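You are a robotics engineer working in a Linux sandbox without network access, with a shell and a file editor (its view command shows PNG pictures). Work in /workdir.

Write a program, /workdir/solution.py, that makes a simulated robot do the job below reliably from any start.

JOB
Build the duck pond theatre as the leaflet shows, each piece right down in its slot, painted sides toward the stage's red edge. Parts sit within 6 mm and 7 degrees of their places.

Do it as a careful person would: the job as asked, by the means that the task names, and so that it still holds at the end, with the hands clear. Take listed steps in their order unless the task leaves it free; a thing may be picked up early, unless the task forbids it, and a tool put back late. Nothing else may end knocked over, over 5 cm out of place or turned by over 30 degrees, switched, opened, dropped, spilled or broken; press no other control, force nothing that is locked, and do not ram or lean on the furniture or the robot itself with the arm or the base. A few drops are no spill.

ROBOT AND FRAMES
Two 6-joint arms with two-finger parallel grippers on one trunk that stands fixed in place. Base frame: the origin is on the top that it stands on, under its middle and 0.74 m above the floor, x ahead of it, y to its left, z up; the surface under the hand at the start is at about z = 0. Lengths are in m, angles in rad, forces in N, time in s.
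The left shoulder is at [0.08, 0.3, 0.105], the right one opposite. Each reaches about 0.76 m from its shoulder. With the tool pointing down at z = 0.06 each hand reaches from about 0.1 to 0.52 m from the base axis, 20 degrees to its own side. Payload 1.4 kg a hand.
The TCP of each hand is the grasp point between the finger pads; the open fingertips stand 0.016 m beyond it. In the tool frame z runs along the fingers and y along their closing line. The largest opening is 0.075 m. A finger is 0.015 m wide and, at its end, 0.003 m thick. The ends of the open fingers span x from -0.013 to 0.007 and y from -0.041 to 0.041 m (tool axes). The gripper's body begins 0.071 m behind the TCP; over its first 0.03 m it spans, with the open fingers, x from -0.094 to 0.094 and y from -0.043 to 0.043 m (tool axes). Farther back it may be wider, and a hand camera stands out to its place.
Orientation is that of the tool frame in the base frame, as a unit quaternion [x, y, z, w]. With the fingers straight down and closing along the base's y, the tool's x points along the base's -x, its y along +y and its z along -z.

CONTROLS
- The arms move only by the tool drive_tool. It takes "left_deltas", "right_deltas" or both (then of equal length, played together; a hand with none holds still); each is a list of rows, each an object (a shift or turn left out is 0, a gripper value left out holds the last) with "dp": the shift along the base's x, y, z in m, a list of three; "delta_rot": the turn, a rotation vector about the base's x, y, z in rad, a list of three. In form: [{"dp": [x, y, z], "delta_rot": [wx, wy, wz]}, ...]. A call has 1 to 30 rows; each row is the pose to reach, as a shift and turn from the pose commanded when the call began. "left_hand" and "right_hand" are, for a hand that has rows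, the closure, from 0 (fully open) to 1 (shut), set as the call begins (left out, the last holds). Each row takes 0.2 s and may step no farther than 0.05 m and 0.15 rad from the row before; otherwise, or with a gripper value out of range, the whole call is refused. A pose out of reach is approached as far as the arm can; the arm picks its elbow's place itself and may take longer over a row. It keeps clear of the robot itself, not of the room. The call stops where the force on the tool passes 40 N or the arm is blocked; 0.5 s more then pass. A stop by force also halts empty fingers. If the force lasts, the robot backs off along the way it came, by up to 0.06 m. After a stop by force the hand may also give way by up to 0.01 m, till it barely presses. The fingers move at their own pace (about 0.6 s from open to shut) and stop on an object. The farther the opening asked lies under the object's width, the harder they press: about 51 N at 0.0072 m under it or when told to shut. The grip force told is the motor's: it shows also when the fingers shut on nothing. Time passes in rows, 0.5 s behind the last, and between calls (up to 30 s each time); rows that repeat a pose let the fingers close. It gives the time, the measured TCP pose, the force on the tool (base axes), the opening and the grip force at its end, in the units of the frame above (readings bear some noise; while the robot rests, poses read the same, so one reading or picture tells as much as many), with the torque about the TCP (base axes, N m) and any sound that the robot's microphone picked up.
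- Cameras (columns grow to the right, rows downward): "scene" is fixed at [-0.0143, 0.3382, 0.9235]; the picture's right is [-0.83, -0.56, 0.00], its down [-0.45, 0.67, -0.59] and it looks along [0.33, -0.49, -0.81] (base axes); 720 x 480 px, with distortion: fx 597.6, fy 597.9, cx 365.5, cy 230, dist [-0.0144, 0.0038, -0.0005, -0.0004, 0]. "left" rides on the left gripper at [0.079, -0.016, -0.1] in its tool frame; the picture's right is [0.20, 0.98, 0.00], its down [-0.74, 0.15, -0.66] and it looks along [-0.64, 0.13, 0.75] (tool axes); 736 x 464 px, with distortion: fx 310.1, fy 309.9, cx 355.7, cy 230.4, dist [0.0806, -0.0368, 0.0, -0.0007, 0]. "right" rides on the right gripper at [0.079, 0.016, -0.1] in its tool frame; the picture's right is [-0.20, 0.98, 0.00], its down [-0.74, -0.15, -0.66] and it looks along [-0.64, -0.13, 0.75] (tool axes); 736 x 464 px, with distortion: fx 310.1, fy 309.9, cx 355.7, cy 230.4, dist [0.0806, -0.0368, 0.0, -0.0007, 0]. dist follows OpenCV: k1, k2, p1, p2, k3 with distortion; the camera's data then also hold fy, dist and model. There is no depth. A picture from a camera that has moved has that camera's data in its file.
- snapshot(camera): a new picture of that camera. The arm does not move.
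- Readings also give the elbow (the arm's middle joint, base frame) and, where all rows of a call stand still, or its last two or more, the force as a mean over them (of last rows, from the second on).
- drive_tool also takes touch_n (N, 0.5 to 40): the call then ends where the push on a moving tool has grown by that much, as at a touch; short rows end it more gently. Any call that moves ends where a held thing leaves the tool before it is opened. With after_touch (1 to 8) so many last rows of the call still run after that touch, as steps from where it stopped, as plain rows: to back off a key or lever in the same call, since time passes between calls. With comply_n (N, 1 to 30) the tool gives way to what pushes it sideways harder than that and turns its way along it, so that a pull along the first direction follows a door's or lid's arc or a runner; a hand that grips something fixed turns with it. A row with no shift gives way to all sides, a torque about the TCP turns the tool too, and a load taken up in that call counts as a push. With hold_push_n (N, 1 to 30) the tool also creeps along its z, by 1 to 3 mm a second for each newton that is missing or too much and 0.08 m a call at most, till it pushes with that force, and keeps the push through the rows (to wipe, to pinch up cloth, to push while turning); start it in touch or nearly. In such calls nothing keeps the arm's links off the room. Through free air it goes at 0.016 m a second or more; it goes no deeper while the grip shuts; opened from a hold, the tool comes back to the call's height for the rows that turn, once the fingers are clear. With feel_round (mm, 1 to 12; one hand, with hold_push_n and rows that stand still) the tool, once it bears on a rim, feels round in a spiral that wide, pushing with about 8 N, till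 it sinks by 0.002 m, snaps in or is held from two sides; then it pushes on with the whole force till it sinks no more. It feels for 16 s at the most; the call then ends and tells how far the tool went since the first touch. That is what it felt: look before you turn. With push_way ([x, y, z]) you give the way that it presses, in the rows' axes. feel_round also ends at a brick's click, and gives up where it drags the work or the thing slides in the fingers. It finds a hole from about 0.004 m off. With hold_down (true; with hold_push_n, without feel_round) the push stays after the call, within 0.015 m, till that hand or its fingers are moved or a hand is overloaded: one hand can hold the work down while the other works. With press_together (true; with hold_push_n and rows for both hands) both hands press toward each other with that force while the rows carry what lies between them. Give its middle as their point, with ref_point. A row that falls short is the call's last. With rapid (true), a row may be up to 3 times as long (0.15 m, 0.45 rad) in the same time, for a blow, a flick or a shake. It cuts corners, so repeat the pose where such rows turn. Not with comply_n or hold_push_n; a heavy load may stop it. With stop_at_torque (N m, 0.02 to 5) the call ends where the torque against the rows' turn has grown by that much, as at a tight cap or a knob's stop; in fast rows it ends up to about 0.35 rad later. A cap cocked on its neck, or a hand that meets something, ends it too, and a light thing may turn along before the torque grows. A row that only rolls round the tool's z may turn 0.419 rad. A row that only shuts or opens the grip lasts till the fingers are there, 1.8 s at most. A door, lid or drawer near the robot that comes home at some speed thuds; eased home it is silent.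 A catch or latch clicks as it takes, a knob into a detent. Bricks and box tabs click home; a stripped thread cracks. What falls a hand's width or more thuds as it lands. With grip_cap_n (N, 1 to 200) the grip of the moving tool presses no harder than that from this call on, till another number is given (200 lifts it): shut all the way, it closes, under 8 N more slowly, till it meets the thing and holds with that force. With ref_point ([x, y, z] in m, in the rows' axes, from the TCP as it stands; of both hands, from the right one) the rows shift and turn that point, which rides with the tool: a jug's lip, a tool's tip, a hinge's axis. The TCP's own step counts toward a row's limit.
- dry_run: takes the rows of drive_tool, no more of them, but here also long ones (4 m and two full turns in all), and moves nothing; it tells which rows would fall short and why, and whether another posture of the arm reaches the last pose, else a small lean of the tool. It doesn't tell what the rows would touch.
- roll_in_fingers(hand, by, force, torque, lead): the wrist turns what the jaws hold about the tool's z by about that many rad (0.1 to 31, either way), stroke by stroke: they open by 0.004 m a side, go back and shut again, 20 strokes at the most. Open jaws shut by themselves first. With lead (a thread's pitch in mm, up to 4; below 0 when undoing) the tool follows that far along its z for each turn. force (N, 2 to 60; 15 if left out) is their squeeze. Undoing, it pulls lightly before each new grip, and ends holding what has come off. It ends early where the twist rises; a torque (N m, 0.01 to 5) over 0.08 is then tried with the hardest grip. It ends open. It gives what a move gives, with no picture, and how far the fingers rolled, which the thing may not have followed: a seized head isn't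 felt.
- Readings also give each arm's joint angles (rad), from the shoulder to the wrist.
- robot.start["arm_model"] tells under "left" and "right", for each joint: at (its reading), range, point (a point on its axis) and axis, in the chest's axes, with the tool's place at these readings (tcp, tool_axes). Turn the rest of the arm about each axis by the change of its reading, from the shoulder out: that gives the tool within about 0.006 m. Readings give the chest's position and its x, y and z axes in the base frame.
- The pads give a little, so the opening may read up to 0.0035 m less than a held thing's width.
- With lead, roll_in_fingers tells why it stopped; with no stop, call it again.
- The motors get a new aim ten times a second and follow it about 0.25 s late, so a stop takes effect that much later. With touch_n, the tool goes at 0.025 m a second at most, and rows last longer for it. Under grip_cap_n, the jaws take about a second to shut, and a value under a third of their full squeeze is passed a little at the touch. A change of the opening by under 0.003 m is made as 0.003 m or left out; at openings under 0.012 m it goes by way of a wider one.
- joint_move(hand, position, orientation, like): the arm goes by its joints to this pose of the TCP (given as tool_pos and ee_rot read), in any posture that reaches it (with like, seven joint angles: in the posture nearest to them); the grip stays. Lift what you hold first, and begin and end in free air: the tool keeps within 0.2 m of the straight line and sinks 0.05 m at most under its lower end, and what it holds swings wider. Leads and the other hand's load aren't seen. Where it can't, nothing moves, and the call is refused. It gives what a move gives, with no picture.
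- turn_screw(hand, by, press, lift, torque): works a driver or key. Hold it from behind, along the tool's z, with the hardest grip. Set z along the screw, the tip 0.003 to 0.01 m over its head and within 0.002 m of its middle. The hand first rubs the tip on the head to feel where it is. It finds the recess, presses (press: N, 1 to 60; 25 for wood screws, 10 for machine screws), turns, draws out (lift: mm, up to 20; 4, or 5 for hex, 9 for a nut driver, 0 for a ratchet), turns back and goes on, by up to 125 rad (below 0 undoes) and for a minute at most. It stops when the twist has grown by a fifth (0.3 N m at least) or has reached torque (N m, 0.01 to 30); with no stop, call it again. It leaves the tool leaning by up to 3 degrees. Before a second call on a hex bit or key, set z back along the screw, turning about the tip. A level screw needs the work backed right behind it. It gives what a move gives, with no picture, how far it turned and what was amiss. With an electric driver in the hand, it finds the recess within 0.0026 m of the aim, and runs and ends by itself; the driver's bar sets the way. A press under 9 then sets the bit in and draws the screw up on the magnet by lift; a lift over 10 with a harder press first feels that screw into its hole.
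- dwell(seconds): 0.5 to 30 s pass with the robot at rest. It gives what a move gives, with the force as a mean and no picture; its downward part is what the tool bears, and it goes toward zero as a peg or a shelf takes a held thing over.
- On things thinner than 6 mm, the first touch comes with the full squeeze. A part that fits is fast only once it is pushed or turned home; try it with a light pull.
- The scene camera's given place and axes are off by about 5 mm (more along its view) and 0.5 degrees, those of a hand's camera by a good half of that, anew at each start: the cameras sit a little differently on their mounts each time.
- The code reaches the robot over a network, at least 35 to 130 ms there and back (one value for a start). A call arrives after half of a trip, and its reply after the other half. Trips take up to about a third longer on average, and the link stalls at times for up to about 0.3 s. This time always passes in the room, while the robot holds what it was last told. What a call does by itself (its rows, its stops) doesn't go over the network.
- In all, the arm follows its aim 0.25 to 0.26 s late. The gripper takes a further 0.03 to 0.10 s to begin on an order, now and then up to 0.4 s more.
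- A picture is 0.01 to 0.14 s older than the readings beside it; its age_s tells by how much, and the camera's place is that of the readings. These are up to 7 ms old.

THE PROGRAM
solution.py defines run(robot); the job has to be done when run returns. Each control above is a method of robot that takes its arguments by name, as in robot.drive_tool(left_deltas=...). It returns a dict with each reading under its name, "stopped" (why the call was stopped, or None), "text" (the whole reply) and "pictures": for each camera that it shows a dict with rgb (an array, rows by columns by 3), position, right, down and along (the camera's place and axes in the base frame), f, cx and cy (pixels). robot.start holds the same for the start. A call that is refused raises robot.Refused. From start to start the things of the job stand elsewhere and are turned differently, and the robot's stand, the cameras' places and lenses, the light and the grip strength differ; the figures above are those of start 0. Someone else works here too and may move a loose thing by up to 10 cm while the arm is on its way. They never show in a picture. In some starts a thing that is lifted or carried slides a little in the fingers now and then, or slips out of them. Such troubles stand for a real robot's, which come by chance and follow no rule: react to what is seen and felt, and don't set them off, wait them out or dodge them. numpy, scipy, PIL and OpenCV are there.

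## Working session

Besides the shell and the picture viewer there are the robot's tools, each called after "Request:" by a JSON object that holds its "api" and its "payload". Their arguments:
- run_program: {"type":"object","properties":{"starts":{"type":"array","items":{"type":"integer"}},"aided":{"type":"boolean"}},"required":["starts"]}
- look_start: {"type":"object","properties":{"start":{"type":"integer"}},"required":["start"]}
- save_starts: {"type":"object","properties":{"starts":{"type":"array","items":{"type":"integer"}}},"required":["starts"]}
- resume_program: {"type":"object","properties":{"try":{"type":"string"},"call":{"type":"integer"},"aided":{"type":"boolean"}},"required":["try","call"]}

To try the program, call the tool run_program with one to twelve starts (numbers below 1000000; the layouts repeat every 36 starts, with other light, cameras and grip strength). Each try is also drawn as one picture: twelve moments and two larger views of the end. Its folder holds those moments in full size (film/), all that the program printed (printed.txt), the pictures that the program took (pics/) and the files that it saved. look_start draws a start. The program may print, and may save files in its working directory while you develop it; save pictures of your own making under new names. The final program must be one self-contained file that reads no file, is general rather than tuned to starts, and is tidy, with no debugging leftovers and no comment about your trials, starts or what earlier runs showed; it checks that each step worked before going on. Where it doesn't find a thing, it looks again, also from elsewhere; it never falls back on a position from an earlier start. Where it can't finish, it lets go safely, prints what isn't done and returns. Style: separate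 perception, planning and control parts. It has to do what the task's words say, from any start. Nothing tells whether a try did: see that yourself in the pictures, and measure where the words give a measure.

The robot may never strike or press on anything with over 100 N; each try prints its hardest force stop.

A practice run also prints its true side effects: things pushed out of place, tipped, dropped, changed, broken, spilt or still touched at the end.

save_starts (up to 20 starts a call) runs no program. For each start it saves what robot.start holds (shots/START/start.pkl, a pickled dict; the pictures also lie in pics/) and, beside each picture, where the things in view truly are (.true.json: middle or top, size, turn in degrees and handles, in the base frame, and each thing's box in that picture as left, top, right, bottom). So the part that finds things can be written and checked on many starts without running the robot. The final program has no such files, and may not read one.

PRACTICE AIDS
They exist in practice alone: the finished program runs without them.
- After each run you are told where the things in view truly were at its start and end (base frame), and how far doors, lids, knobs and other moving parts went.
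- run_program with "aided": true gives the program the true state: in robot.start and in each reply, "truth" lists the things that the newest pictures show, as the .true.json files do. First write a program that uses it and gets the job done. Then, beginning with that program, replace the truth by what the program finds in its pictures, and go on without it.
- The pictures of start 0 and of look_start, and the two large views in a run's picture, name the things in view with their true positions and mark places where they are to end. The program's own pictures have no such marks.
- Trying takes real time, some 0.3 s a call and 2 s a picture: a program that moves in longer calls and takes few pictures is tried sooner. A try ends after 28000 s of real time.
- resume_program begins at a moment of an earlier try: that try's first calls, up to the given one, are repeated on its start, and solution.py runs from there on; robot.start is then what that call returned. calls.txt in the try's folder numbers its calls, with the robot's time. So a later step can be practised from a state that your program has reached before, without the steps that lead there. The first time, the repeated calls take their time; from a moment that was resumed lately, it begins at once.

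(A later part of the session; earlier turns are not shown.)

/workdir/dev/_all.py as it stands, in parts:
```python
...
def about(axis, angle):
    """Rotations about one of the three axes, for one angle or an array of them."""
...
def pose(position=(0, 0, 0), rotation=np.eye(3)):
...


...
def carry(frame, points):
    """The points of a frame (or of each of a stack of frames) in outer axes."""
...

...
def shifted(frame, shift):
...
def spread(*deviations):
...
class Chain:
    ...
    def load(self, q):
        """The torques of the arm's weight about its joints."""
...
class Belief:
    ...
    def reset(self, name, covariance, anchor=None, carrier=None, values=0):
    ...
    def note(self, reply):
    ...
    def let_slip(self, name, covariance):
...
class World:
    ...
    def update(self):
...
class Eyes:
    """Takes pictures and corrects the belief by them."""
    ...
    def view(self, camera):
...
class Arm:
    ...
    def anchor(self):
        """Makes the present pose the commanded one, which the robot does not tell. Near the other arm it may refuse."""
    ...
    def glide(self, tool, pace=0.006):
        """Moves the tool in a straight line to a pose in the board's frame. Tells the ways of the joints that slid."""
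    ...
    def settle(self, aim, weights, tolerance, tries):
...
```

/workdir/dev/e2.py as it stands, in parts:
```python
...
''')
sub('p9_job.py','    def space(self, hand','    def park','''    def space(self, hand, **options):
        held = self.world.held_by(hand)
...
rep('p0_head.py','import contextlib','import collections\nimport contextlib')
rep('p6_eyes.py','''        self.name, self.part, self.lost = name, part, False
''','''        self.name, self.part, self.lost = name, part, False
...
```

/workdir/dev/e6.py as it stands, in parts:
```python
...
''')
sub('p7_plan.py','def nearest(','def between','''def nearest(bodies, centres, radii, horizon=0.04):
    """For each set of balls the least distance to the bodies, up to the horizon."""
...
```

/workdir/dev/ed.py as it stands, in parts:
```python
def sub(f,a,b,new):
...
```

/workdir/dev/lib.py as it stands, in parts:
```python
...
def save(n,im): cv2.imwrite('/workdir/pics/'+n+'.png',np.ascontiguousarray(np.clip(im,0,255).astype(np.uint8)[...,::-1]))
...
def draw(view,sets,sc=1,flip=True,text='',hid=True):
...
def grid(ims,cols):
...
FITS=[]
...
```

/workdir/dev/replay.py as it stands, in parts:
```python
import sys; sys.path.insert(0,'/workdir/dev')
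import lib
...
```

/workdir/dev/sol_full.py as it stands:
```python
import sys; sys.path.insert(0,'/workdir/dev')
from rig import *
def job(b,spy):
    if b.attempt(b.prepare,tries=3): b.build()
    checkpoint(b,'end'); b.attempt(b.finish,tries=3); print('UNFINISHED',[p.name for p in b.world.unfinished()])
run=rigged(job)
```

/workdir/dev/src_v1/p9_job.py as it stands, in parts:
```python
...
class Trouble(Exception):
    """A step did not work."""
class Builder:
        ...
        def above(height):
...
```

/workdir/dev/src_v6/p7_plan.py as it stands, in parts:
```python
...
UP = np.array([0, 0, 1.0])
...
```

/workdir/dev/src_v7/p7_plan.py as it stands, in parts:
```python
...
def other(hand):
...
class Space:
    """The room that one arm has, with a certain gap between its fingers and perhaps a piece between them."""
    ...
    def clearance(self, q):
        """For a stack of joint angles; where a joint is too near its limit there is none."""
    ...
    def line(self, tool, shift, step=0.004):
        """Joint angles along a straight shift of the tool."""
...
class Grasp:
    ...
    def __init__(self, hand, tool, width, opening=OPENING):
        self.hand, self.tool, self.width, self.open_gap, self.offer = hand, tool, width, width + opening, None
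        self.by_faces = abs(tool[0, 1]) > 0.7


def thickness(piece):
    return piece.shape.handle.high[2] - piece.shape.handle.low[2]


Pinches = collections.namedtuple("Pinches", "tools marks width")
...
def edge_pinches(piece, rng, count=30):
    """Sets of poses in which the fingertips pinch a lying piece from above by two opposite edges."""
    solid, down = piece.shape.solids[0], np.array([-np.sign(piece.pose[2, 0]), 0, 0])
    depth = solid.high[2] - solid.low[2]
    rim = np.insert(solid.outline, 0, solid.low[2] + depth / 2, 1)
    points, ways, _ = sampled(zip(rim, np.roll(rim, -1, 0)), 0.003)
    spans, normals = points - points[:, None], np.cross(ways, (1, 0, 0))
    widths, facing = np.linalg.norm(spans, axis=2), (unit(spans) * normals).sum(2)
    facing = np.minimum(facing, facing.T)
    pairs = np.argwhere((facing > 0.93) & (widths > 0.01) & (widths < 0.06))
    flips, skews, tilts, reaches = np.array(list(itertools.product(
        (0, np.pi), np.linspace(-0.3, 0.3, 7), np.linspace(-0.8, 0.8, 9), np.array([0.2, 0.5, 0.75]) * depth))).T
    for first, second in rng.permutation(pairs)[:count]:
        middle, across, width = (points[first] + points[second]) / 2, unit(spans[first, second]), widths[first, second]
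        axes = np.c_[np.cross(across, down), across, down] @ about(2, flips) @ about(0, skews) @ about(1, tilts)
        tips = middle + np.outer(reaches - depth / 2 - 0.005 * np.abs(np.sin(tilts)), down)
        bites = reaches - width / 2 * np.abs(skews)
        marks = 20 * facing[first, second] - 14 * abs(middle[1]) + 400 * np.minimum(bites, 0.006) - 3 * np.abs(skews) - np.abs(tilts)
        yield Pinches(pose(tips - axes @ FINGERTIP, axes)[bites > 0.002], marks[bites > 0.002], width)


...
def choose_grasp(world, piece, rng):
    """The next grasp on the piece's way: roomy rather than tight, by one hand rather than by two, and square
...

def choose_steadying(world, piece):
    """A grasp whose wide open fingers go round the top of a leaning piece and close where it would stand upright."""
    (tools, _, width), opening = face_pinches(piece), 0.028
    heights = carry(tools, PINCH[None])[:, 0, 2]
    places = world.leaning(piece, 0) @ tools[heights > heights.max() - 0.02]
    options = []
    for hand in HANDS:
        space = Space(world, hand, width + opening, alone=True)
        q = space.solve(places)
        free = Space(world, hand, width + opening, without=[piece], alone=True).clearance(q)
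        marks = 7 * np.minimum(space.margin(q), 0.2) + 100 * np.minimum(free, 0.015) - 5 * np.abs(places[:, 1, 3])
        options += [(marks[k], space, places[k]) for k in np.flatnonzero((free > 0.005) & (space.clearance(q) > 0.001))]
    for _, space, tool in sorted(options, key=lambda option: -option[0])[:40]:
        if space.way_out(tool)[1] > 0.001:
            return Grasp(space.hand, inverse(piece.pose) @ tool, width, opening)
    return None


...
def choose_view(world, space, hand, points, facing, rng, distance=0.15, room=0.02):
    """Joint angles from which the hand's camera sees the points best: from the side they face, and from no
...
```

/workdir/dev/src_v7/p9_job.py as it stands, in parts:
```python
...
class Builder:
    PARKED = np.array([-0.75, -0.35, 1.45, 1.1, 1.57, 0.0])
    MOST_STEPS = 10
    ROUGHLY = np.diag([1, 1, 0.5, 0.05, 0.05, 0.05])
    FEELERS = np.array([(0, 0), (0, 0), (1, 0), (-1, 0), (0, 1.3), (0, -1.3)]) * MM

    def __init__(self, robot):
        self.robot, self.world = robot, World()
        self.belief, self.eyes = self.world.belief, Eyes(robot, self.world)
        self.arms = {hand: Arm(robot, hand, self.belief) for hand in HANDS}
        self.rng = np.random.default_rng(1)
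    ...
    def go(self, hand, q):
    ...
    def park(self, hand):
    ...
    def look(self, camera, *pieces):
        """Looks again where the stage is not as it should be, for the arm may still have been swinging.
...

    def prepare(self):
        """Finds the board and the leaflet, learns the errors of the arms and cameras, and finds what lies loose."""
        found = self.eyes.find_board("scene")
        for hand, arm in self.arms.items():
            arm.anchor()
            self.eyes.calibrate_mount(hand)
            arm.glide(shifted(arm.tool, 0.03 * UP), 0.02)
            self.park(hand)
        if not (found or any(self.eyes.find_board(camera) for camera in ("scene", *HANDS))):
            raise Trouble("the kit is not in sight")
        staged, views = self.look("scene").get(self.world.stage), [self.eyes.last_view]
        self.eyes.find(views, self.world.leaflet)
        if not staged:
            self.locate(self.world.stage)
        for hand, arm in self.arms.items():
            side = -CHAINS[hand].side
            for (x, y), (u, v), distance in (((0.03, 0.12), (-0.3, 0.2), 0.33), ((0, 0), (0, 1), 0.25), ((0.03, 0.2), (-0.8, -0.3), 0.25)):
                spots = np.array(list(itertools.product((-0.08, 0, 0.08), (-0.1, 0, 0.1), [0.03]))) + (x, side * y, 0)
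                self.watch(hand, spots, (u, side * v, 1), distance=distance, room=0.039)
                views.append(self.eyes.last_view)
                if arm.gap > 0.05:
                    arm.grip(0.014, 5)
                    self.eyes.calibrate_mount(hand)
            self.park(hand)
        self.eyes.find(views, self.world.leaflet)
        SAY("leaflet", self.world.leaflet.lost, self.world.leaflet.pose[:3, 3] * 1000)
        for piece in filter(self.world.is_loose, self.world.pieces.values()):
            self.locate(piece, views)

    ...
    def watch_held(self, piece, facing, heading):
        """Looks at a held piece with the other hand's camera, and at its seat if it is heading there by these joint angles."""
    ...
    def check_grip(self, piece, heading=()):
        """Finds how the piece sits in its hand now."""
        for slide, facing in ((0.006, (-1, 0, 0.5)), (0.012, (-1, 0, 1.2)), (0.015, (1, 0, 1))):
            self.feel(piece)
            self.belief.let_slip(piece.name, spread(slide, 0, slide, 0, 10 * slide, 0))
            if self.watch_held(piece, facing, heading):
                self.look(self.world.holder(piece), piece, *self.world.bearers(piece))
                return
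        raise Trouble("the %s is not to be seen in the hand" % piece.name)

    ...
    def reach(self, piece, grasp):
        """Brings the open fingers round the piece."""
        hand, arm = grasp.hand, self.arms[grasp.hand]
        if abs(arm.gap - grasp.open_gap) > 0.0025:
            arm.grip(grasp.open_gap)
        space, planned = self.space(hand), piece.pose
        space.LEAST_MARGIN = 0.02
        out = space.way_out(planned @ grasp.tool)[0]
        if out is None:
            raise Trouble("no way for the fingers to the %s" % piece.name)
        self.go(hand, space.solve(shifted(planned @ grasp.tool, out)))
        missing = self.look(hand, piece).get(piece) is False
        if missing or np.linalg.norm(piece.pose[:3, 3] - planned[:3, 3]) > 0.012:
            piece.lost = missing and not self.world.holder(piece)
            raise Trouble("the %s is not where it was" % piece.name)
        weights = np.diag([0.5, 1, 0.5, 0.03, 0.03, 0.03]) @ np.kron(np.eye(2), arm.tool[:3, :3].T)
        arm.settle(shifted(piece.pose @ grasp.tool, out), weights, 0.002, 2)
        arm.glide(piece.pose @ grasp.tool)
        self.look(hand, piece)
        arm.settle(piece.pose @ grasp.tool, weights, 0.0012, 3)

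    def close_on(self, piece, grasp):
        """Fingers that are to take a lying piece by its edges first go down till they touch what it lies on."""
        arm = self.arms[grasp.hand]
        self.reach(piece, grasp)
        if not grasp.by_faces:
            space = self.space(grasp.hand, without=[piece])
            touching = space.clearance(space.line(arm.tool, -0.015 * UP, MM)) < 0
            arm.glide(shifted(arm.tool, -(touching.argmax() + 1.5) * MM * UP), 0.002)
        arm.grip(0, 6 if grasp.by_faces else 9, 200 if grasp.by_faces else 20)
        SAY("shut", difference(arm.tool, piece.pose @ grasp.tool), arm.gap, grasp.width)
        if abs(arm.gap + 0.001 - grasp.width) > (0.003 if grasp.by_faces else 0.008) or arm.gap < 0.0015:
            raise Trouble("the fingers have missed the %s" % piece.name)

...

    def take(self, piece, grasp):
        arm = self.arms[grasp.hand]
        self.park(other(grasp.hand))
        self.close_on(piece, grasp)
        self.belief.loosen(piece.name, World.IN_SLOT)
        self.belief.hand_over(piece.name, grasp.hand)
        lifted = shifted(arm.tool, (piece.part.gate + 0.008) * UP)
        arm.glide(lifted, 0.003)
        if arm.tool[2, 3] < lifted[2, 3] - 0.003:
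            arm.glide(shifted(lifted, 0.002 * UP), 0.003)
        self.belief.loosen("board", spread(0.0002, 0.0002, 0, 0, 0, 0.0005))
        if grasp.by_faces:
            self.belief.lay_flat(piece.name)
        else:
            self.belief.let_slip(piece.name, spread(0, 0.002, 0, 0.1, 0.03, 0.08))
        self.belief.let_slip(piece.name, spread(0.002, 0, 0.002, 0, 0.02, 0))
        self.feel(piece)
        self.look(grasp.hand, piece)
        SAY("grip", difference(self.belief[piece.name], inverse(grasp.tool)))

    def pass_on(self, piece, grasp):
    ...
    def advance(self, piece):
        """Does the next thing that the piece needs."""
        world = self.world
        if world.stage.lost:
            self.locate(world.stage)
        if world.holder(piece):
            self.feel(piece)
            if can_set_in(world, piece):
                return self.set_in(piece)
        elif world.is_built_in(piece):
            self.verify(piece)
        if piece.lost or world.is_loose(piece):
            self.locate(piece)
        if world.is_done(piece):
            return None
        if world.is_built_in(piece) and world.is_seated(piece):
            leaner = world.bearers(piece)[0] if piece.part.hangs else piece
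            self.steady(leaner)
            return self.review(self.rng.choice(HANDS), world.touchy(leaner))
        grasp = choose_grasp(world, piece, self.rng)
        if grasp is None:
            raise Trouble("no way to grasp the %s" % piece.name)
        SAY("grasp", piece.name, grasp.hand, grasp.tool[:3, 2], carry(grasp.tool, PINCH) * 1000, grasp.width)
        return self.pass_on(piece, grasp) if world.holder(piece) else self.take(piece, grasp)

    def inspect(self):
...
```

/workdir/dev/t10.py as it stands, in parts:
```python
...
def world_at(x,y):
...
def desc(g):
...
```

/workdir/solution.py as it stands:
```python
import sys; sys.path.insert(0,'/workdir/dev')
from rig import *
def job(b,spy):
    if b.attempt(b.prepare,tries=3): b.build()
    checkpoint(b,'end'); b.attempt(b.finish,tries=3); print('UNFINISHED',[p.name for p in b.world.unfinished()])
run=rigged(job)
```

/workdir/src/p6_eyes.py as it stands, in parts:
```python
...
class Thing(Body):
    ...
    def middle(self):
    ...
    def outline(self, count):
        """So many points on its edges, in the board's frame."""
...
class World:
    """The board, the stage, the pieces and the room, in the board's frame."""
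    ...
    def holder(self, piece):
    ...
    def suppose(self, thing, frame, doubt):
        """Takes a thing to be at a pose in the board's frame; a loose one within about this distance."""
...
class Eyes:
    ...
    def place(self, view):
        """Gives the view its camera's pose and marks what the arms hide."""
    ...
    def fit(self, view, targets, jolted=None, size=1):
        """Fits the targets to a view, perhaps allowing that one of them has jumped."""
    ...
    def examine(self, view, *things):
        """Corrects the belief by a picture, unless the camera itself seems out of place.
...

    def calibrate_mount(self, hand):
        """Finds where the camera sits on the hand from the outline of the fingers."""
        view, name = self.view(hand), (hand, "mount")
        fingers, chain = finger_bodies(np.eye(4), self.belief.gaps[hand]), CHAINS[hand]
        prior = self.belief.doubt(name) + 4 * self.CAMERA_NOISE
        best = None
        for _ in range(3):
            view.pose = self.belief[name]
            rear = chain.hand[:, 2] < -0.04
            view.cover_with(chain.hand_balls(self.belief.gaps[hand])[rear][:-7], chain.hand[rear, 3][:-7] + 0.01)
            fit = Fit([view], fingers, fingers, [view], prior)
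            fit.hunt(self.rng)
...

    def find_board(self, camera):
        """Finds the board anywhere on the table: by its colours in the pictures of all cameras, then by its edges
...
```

```bash
cd /workdir; cat > /tmp/e.py <<'E'
import sys; sys.path.insert(0,'/workdir/dev')
from ed import *
rep('p9_job.py','MOST_STEPS = 10','MOST_STEPS = 14')
sub('p9_job.py','    def prepare(self):','        staged, views =','''    def find_kit(self):
        """Finds the board and parks the arms. Where the fixed camera does not show it well, the hands look from above."""
        found = self.eyes.find_board("scene")
        for hand, arm in self.arms.items():
            arm.anchor()
            self.eyes.calibrate_mount(hand)
            arm.glide(shifted(arm.tool, 0.03 * UP), 0.02)
            self.park(hand)
        for hand in HANDS:
            if not found:
                self.go(hand, choose_view(self.world, self.space(hand), hand, self.world.stage.outline(20), UP, self.rng, 0.36, 0.039))
                found = self.eyes.find_board(hand)
                self.park(hand)
        if not found:
            raise Trouble("the kit is not in sight")

    def prepare(self):
        """Finds the board and the leaflet, learns the errors of the arms and cameras, and finds what lies loose."""
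        self.find_kit()
''')
rep('p9_job.py','''            if self.watch_held(piece, facing, heading):
''','''            if self.watch_held(piece, facing, heading) or slide > 0.01 and self.eyes.find_swung(self.eyes.last_view, piece):
''')
rep('p9_job.py','''        arm.settle(shifted(piece.pose @ grasp.tool, out), weights, 0.002, 2)
        arm.glide(piece.pose @ grasp.tool)
        self.look(hand, piece)
        arm.settle(piece.pose @ grasp.tool, weights, 0.0012, 3)
''','''        arm.settle(shifted(grasp.aim(piece.pose, planned), out), weights, 0.002, 2)
        arm.glide(grasp.aim(piece.pose, planned))
        self.look(hand, piece)
        arm.settle(grasp.aim(piece.pose, planned), weights, 0.0012, 3)
''')
rep('p9_job.py','(touching.argmax() + 1.5)','(touching.argmax() + 4)')
rep('p9_job.py','''    def take(self, piece, grasp):
''','''    def drag(self, piece, grasp, shift):
        """Draws a lying piece along by its edges, and lets go."""
        arm = self.arms[grasp.hand]
        self.park(other(grasp.hand))
        self.close_on(piece, grasp)
        arm.glide(shifted(arm.tool, 0.002 * UP), 0.002)
        arm.glide(shifted(arm.tool, shift), 0.005)
        arm.grip(grasp.open_gap, 6)
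        self.world.suppose(piece, shifted(piece.pose, shift), 0.005)
        arm.glide(shifted(arm.tool, 0.03 * UP))

    def take(self, piece, grasp):
''')
rep('p9_job.py','''        return self.pass_on(piece, grasp) if world.holder(piece) else self.take(piece, grasp)
''','''        if world.holder(piece):
            return self.pass_on(piece, grasp)
        shift = None if grasp.by_faces else choose_drag(world, piece, grasp)
        return self.take(piece, grasp) if shift is None else self.drag(piece, grasp, shift)
''')
rep('p7_plan.py','''        self.by_faces = abs(tool[0, 1]) > 0.7
''','''        self.by_faces = abs(tool[0, 1]) > 0.7

    def aim(self, place, planned):
        """The tool's pose for a piece that is found a little off the planned place. Fingers that go for its edges
        need not turn with it."""
        return pose((place @ self.tool)[:3, 3], ((place if self.by_faces else planned) @ self.tool)[:3, :3])
''')
rep('p7_plan.py','20 * facing[first, second] - 14 * abs(middle[1])','20 * facing[first, second] - 60 * abs(middle[1])')
rep('p7_plan.py','''def choose_steadying(''','''def choose_drag(world, piece, grasp):
    """A piece that is lifted by its edges far from its middle swings down. This tells the shift that brings its middle
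    toward where the fingers have room, or None if there is no need or no way."""
    tool, space = piece.pose @ grasp.tool, Space(world, grasp.hand, grasp.open_gap, without=[piece], alone=True)
    shift = (carry(tool, FINGERTIP) - piece.middle) * (1, 1, 0)
    free = np.minimum.accumulate(space.clearance(space.line(shifted(tool, 0.002 * UP), shift))) > 0
    return free.mean() * shift if free.mean() > 0.3 and np.linalg.norm(shift) > 0.04 else None


def choose_steadying(''')
rep('p6_eyes.py','''    def calibrate_mount(''','''    def find_swung(self, view, piece):
        """Looks for a held piece at all the angles that it may have swung to between the pads. Tells whether it was there."""
        def trial(angle):
            self.belief.reset(piece.name, World.IN_SLOT, pose(PINCH, about(1, angle)) @ pose(-PINCH) @ grip, hand)
            self.belief.let_slip(piece.name, spread(0.006, 0.001, 0.006, 0.04, 0.1, 0.04))
            return self.fit(view, [self.world.board, piece]).leads[piece]

        hand, grip = self.world.holder(piece), self.belief[piece.name]
        lead, angle = max((trial(angle), angle) for angle in np.linspace(-3, 3, 41))
        trial(angle if lead > self.LEAD else 0)
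        SAY("swung", lead, angle)
        return self.examine(view, piece).get(piece)

    def calibrate_mount(''')
E
python3 /tmp/e.py; cat > dev/t76.py <<'E'
from t65 import *
w=world_at(.327,-.11); w.leaflet.lost=False; w.suppose(w.leaflet,pose((.2425,0,0),w.leaflet.rests[0]),.001)
for k,p in w.pieces.items():
    if k!='arch': w.belief.reset(k,w.IN_SLOT,p.part.seat,'stage')
p=w.pieces['arch']
for x,z,v in ((227.7,7.1,(124.4,0,130)),(227.7,6.5,(127.3,0,127.3)),(228.2,7.5,(119.4,0,134.6)),(236.3,7.5,(-122.6,-4.6,-127.6))):
    R=Rotation.from_rotvec(np.radians(v)).as_matrix(); f0=pose(np.array([x,-174,z])*MM-R@((p.shape.low+p.shape.high)/2),R)
    for rep in range(2):
        f=f0; out=[]; t=time.time()
        for k in range(4):
            w.suppose(p,f,.001); g=choose_grasp(w,p,rng)
            if g is None: out.append('NONE'); continue
            s=choose_drag(w,p,g); out.append('%s %s %s'%(desc(g),g.tool[:3,2].round(1),None if s is None else (s*1000).round()))
            if s is None: break
            f=shifted(f,s)
        print(x,z,' | '.join(out),'%.0fs'%(time.time()-t),flush=True)
E
cd dev; python3 t76.py; cat replay.py
```

```text
227.7 7.1 r+0 t +99 (  55,  19) [-0.9  0.4  0.1] [ -1. -54.   0.] | r+0 t+180 (  -3,  19) [-1.  0.  0.] None 13s
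227.7 7.1 r+0 t +95 (  52,  19) [-1.   0.2  0. ] [ -1. -50.   0.] | r+0 t +89 (  18,  19) [-1.   0.2 -0. ] None 12s
227.7 6.5 r+0 t-100 (  54,  18) [-1.  -0.2  0. ] [ -1. -41.   0.] | r+0 t+180 (   5,  19) [-1.  0.  0.] None 14s
227.7 6.5 r+0 t+180 (  39,  18) [-1.  0.  0.] None 7s
228.2 7.5 NONE | NONE | NONE | r+0 t +90 (  62,  20) [-0.8  0.6 -0. ] [ -2. -64.   0.] 21s
228.2 7.5 NONE | NONE | r+0 t -95 (  39,  20) [-0.8 -0.6  0. ] None 16s
236.3 7.5 r+0 t +99 (  76,  16) [-1.   0.2  0. ] [  3. -75.   0.] | r+0 t +96 (  -0,  19) [-0.9  0.4  0. ] None 10s
236.3 7.5 r+0 t+179 (  55,  18) [-1.   0.   0.1] [  3. -51.   0.] | r+0 t+126 (  11,  19) [-1.   0.2  0.1] None 11s
import sys; sys.path.insert(0,'/workdir/dev')
import lib
from lib import *
lib.SAY=lambda *a:0
def replay(run,st,upto,setup=None):
    f=sorted(glob.glob('/workdir/runs/%03d_start%s'%(run,st)))[0]; d=pickle.load(open(f+'/log.pkl','rb'))
    pics={v['n']:v['pic'] for v in d['views']}; mount={v['n'] for v in d['views'] if v['targets']==[None,None]}
    class R:
        def snapshot(s,camera): return {'pictures':{camera:dict(pics[s.n],rgb=cv2.imread(f+'/fits/%04d.png'%s.n)[...,::-1])}}
    r=R(); w=World(); e=Eyes(r,w); first=next(x[2] for x in d['log'] if x[0]!='snapshot'); w.belief.note(first); views={}
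    if setup: setup(w)
    for n,(name,kw,rep) in enumerate(d['log'][:upto],1):
        r.n=n
        if name!='snapshot': w.belief.note(rep)
        elif n==1: e.find_board('scene')
        elif n in mount: e.calibrate_mount(kw['camera'])
        elif n in pics: v=views[n]=e.view(kw['camera']); v.sight=e.examine(v); v.scene=e.place(v)
    FITS.clear()
    return w,e,views
```

```bash
cd /workdir; sed -i 's/np.linalg.norm(shift) > 0.04 else None/np.linalg.norm(shift) > 0.05 else None/' src/p7_plan.py; cat > dev/t80.py <<'E'
from lib import *
import lib
lib.SAY=lambda *a:print(*a)
def at(run,st,n):
    f=sorted(glob.glob('/workdir/runs/%03d_start%s'%(run,st)))[0]; d=pickle.load(open(f+'/log.pkl','rb'))
    k=max(int(x[:4]) for x in os.listdir(f+'/state') if int(x[:4])<n); s=pickle.load(open(f+'/state/%04d.pkl'%k,'rb'))
    w=World(); w.belief.__dict__.update(s['belief'])
    for p in w.things: p.lost=s['lost'][p.name]
    for name,kw,rep in d['log'][k:n]:
        if name!='snapshot': w.belief.note(rep)
    v=[v for v in d['views'] if v['n']==n][0]
    class R:
        def snapshot(s,camera): return {'pictures':{camera:dict(v['pic'],rgb=cv2.imread(f+'/fits/%04d.png'%n)[...,::-1])}}
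    e=Eyes(R(),w); w.update(); return w,e,e.view(v['camera'])
if __name__=='__main__':
  ims=[]
  for n in (619,621,623,630):
    w,e,v=at(21,190,n); e.examine(v); t=time.time(); print(n,e.find_swung(v,w.pieces['arch']),time.time()-t,list(FITS[-1].supports.values())); ims.append(draw(v,FITS[-1].sets))
  save('a',grid(ims,2))
E
cd dev; python3 t80.py
```

```text
swung 56.92178859751845 -0.8999999999999999
619 True 8.050158500671387 [(np.float64(70.80948764857426), 0.9775695274237844), (0, 0.0), (np.float64(128.95766158419883), 0.9689820678286081)]
swung 51.04226720017406 -0.75
621 True 8.760961771011353 [(np.float64(203.30877487372692), 0.9745383319294035), (np.float64(75.45176962499417), 0.9072255026649345), (np.float64(119.3422476463229), 0.9693502297107872)]
swung 15.966759510845218 -1.05
623 True 6.985297203063965 [(np.float64(242.37939484738737), 0.9401702677890598), (np.float64(196.0), 0.8163265306122449), (np.float64(52.42042640875759), 0.8367555681624099)]
swung 18.10495255384674 -1.2000000000000002
630 False 8.909103393554688 [(np.float64(220.8363863823729), 0.9429972094859365), (np.float64(49.81117844581604), 0.939772555205387)]
```

```bash
cd /workdir; cp dev/sol_full.py solution.py; python3 dev/fake.py 0 2>&1 | tail -5
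```

```text
UNFINISHED []
calls 518 real 108 in calls 1 cpu 107 MB 201
rows 4218
```

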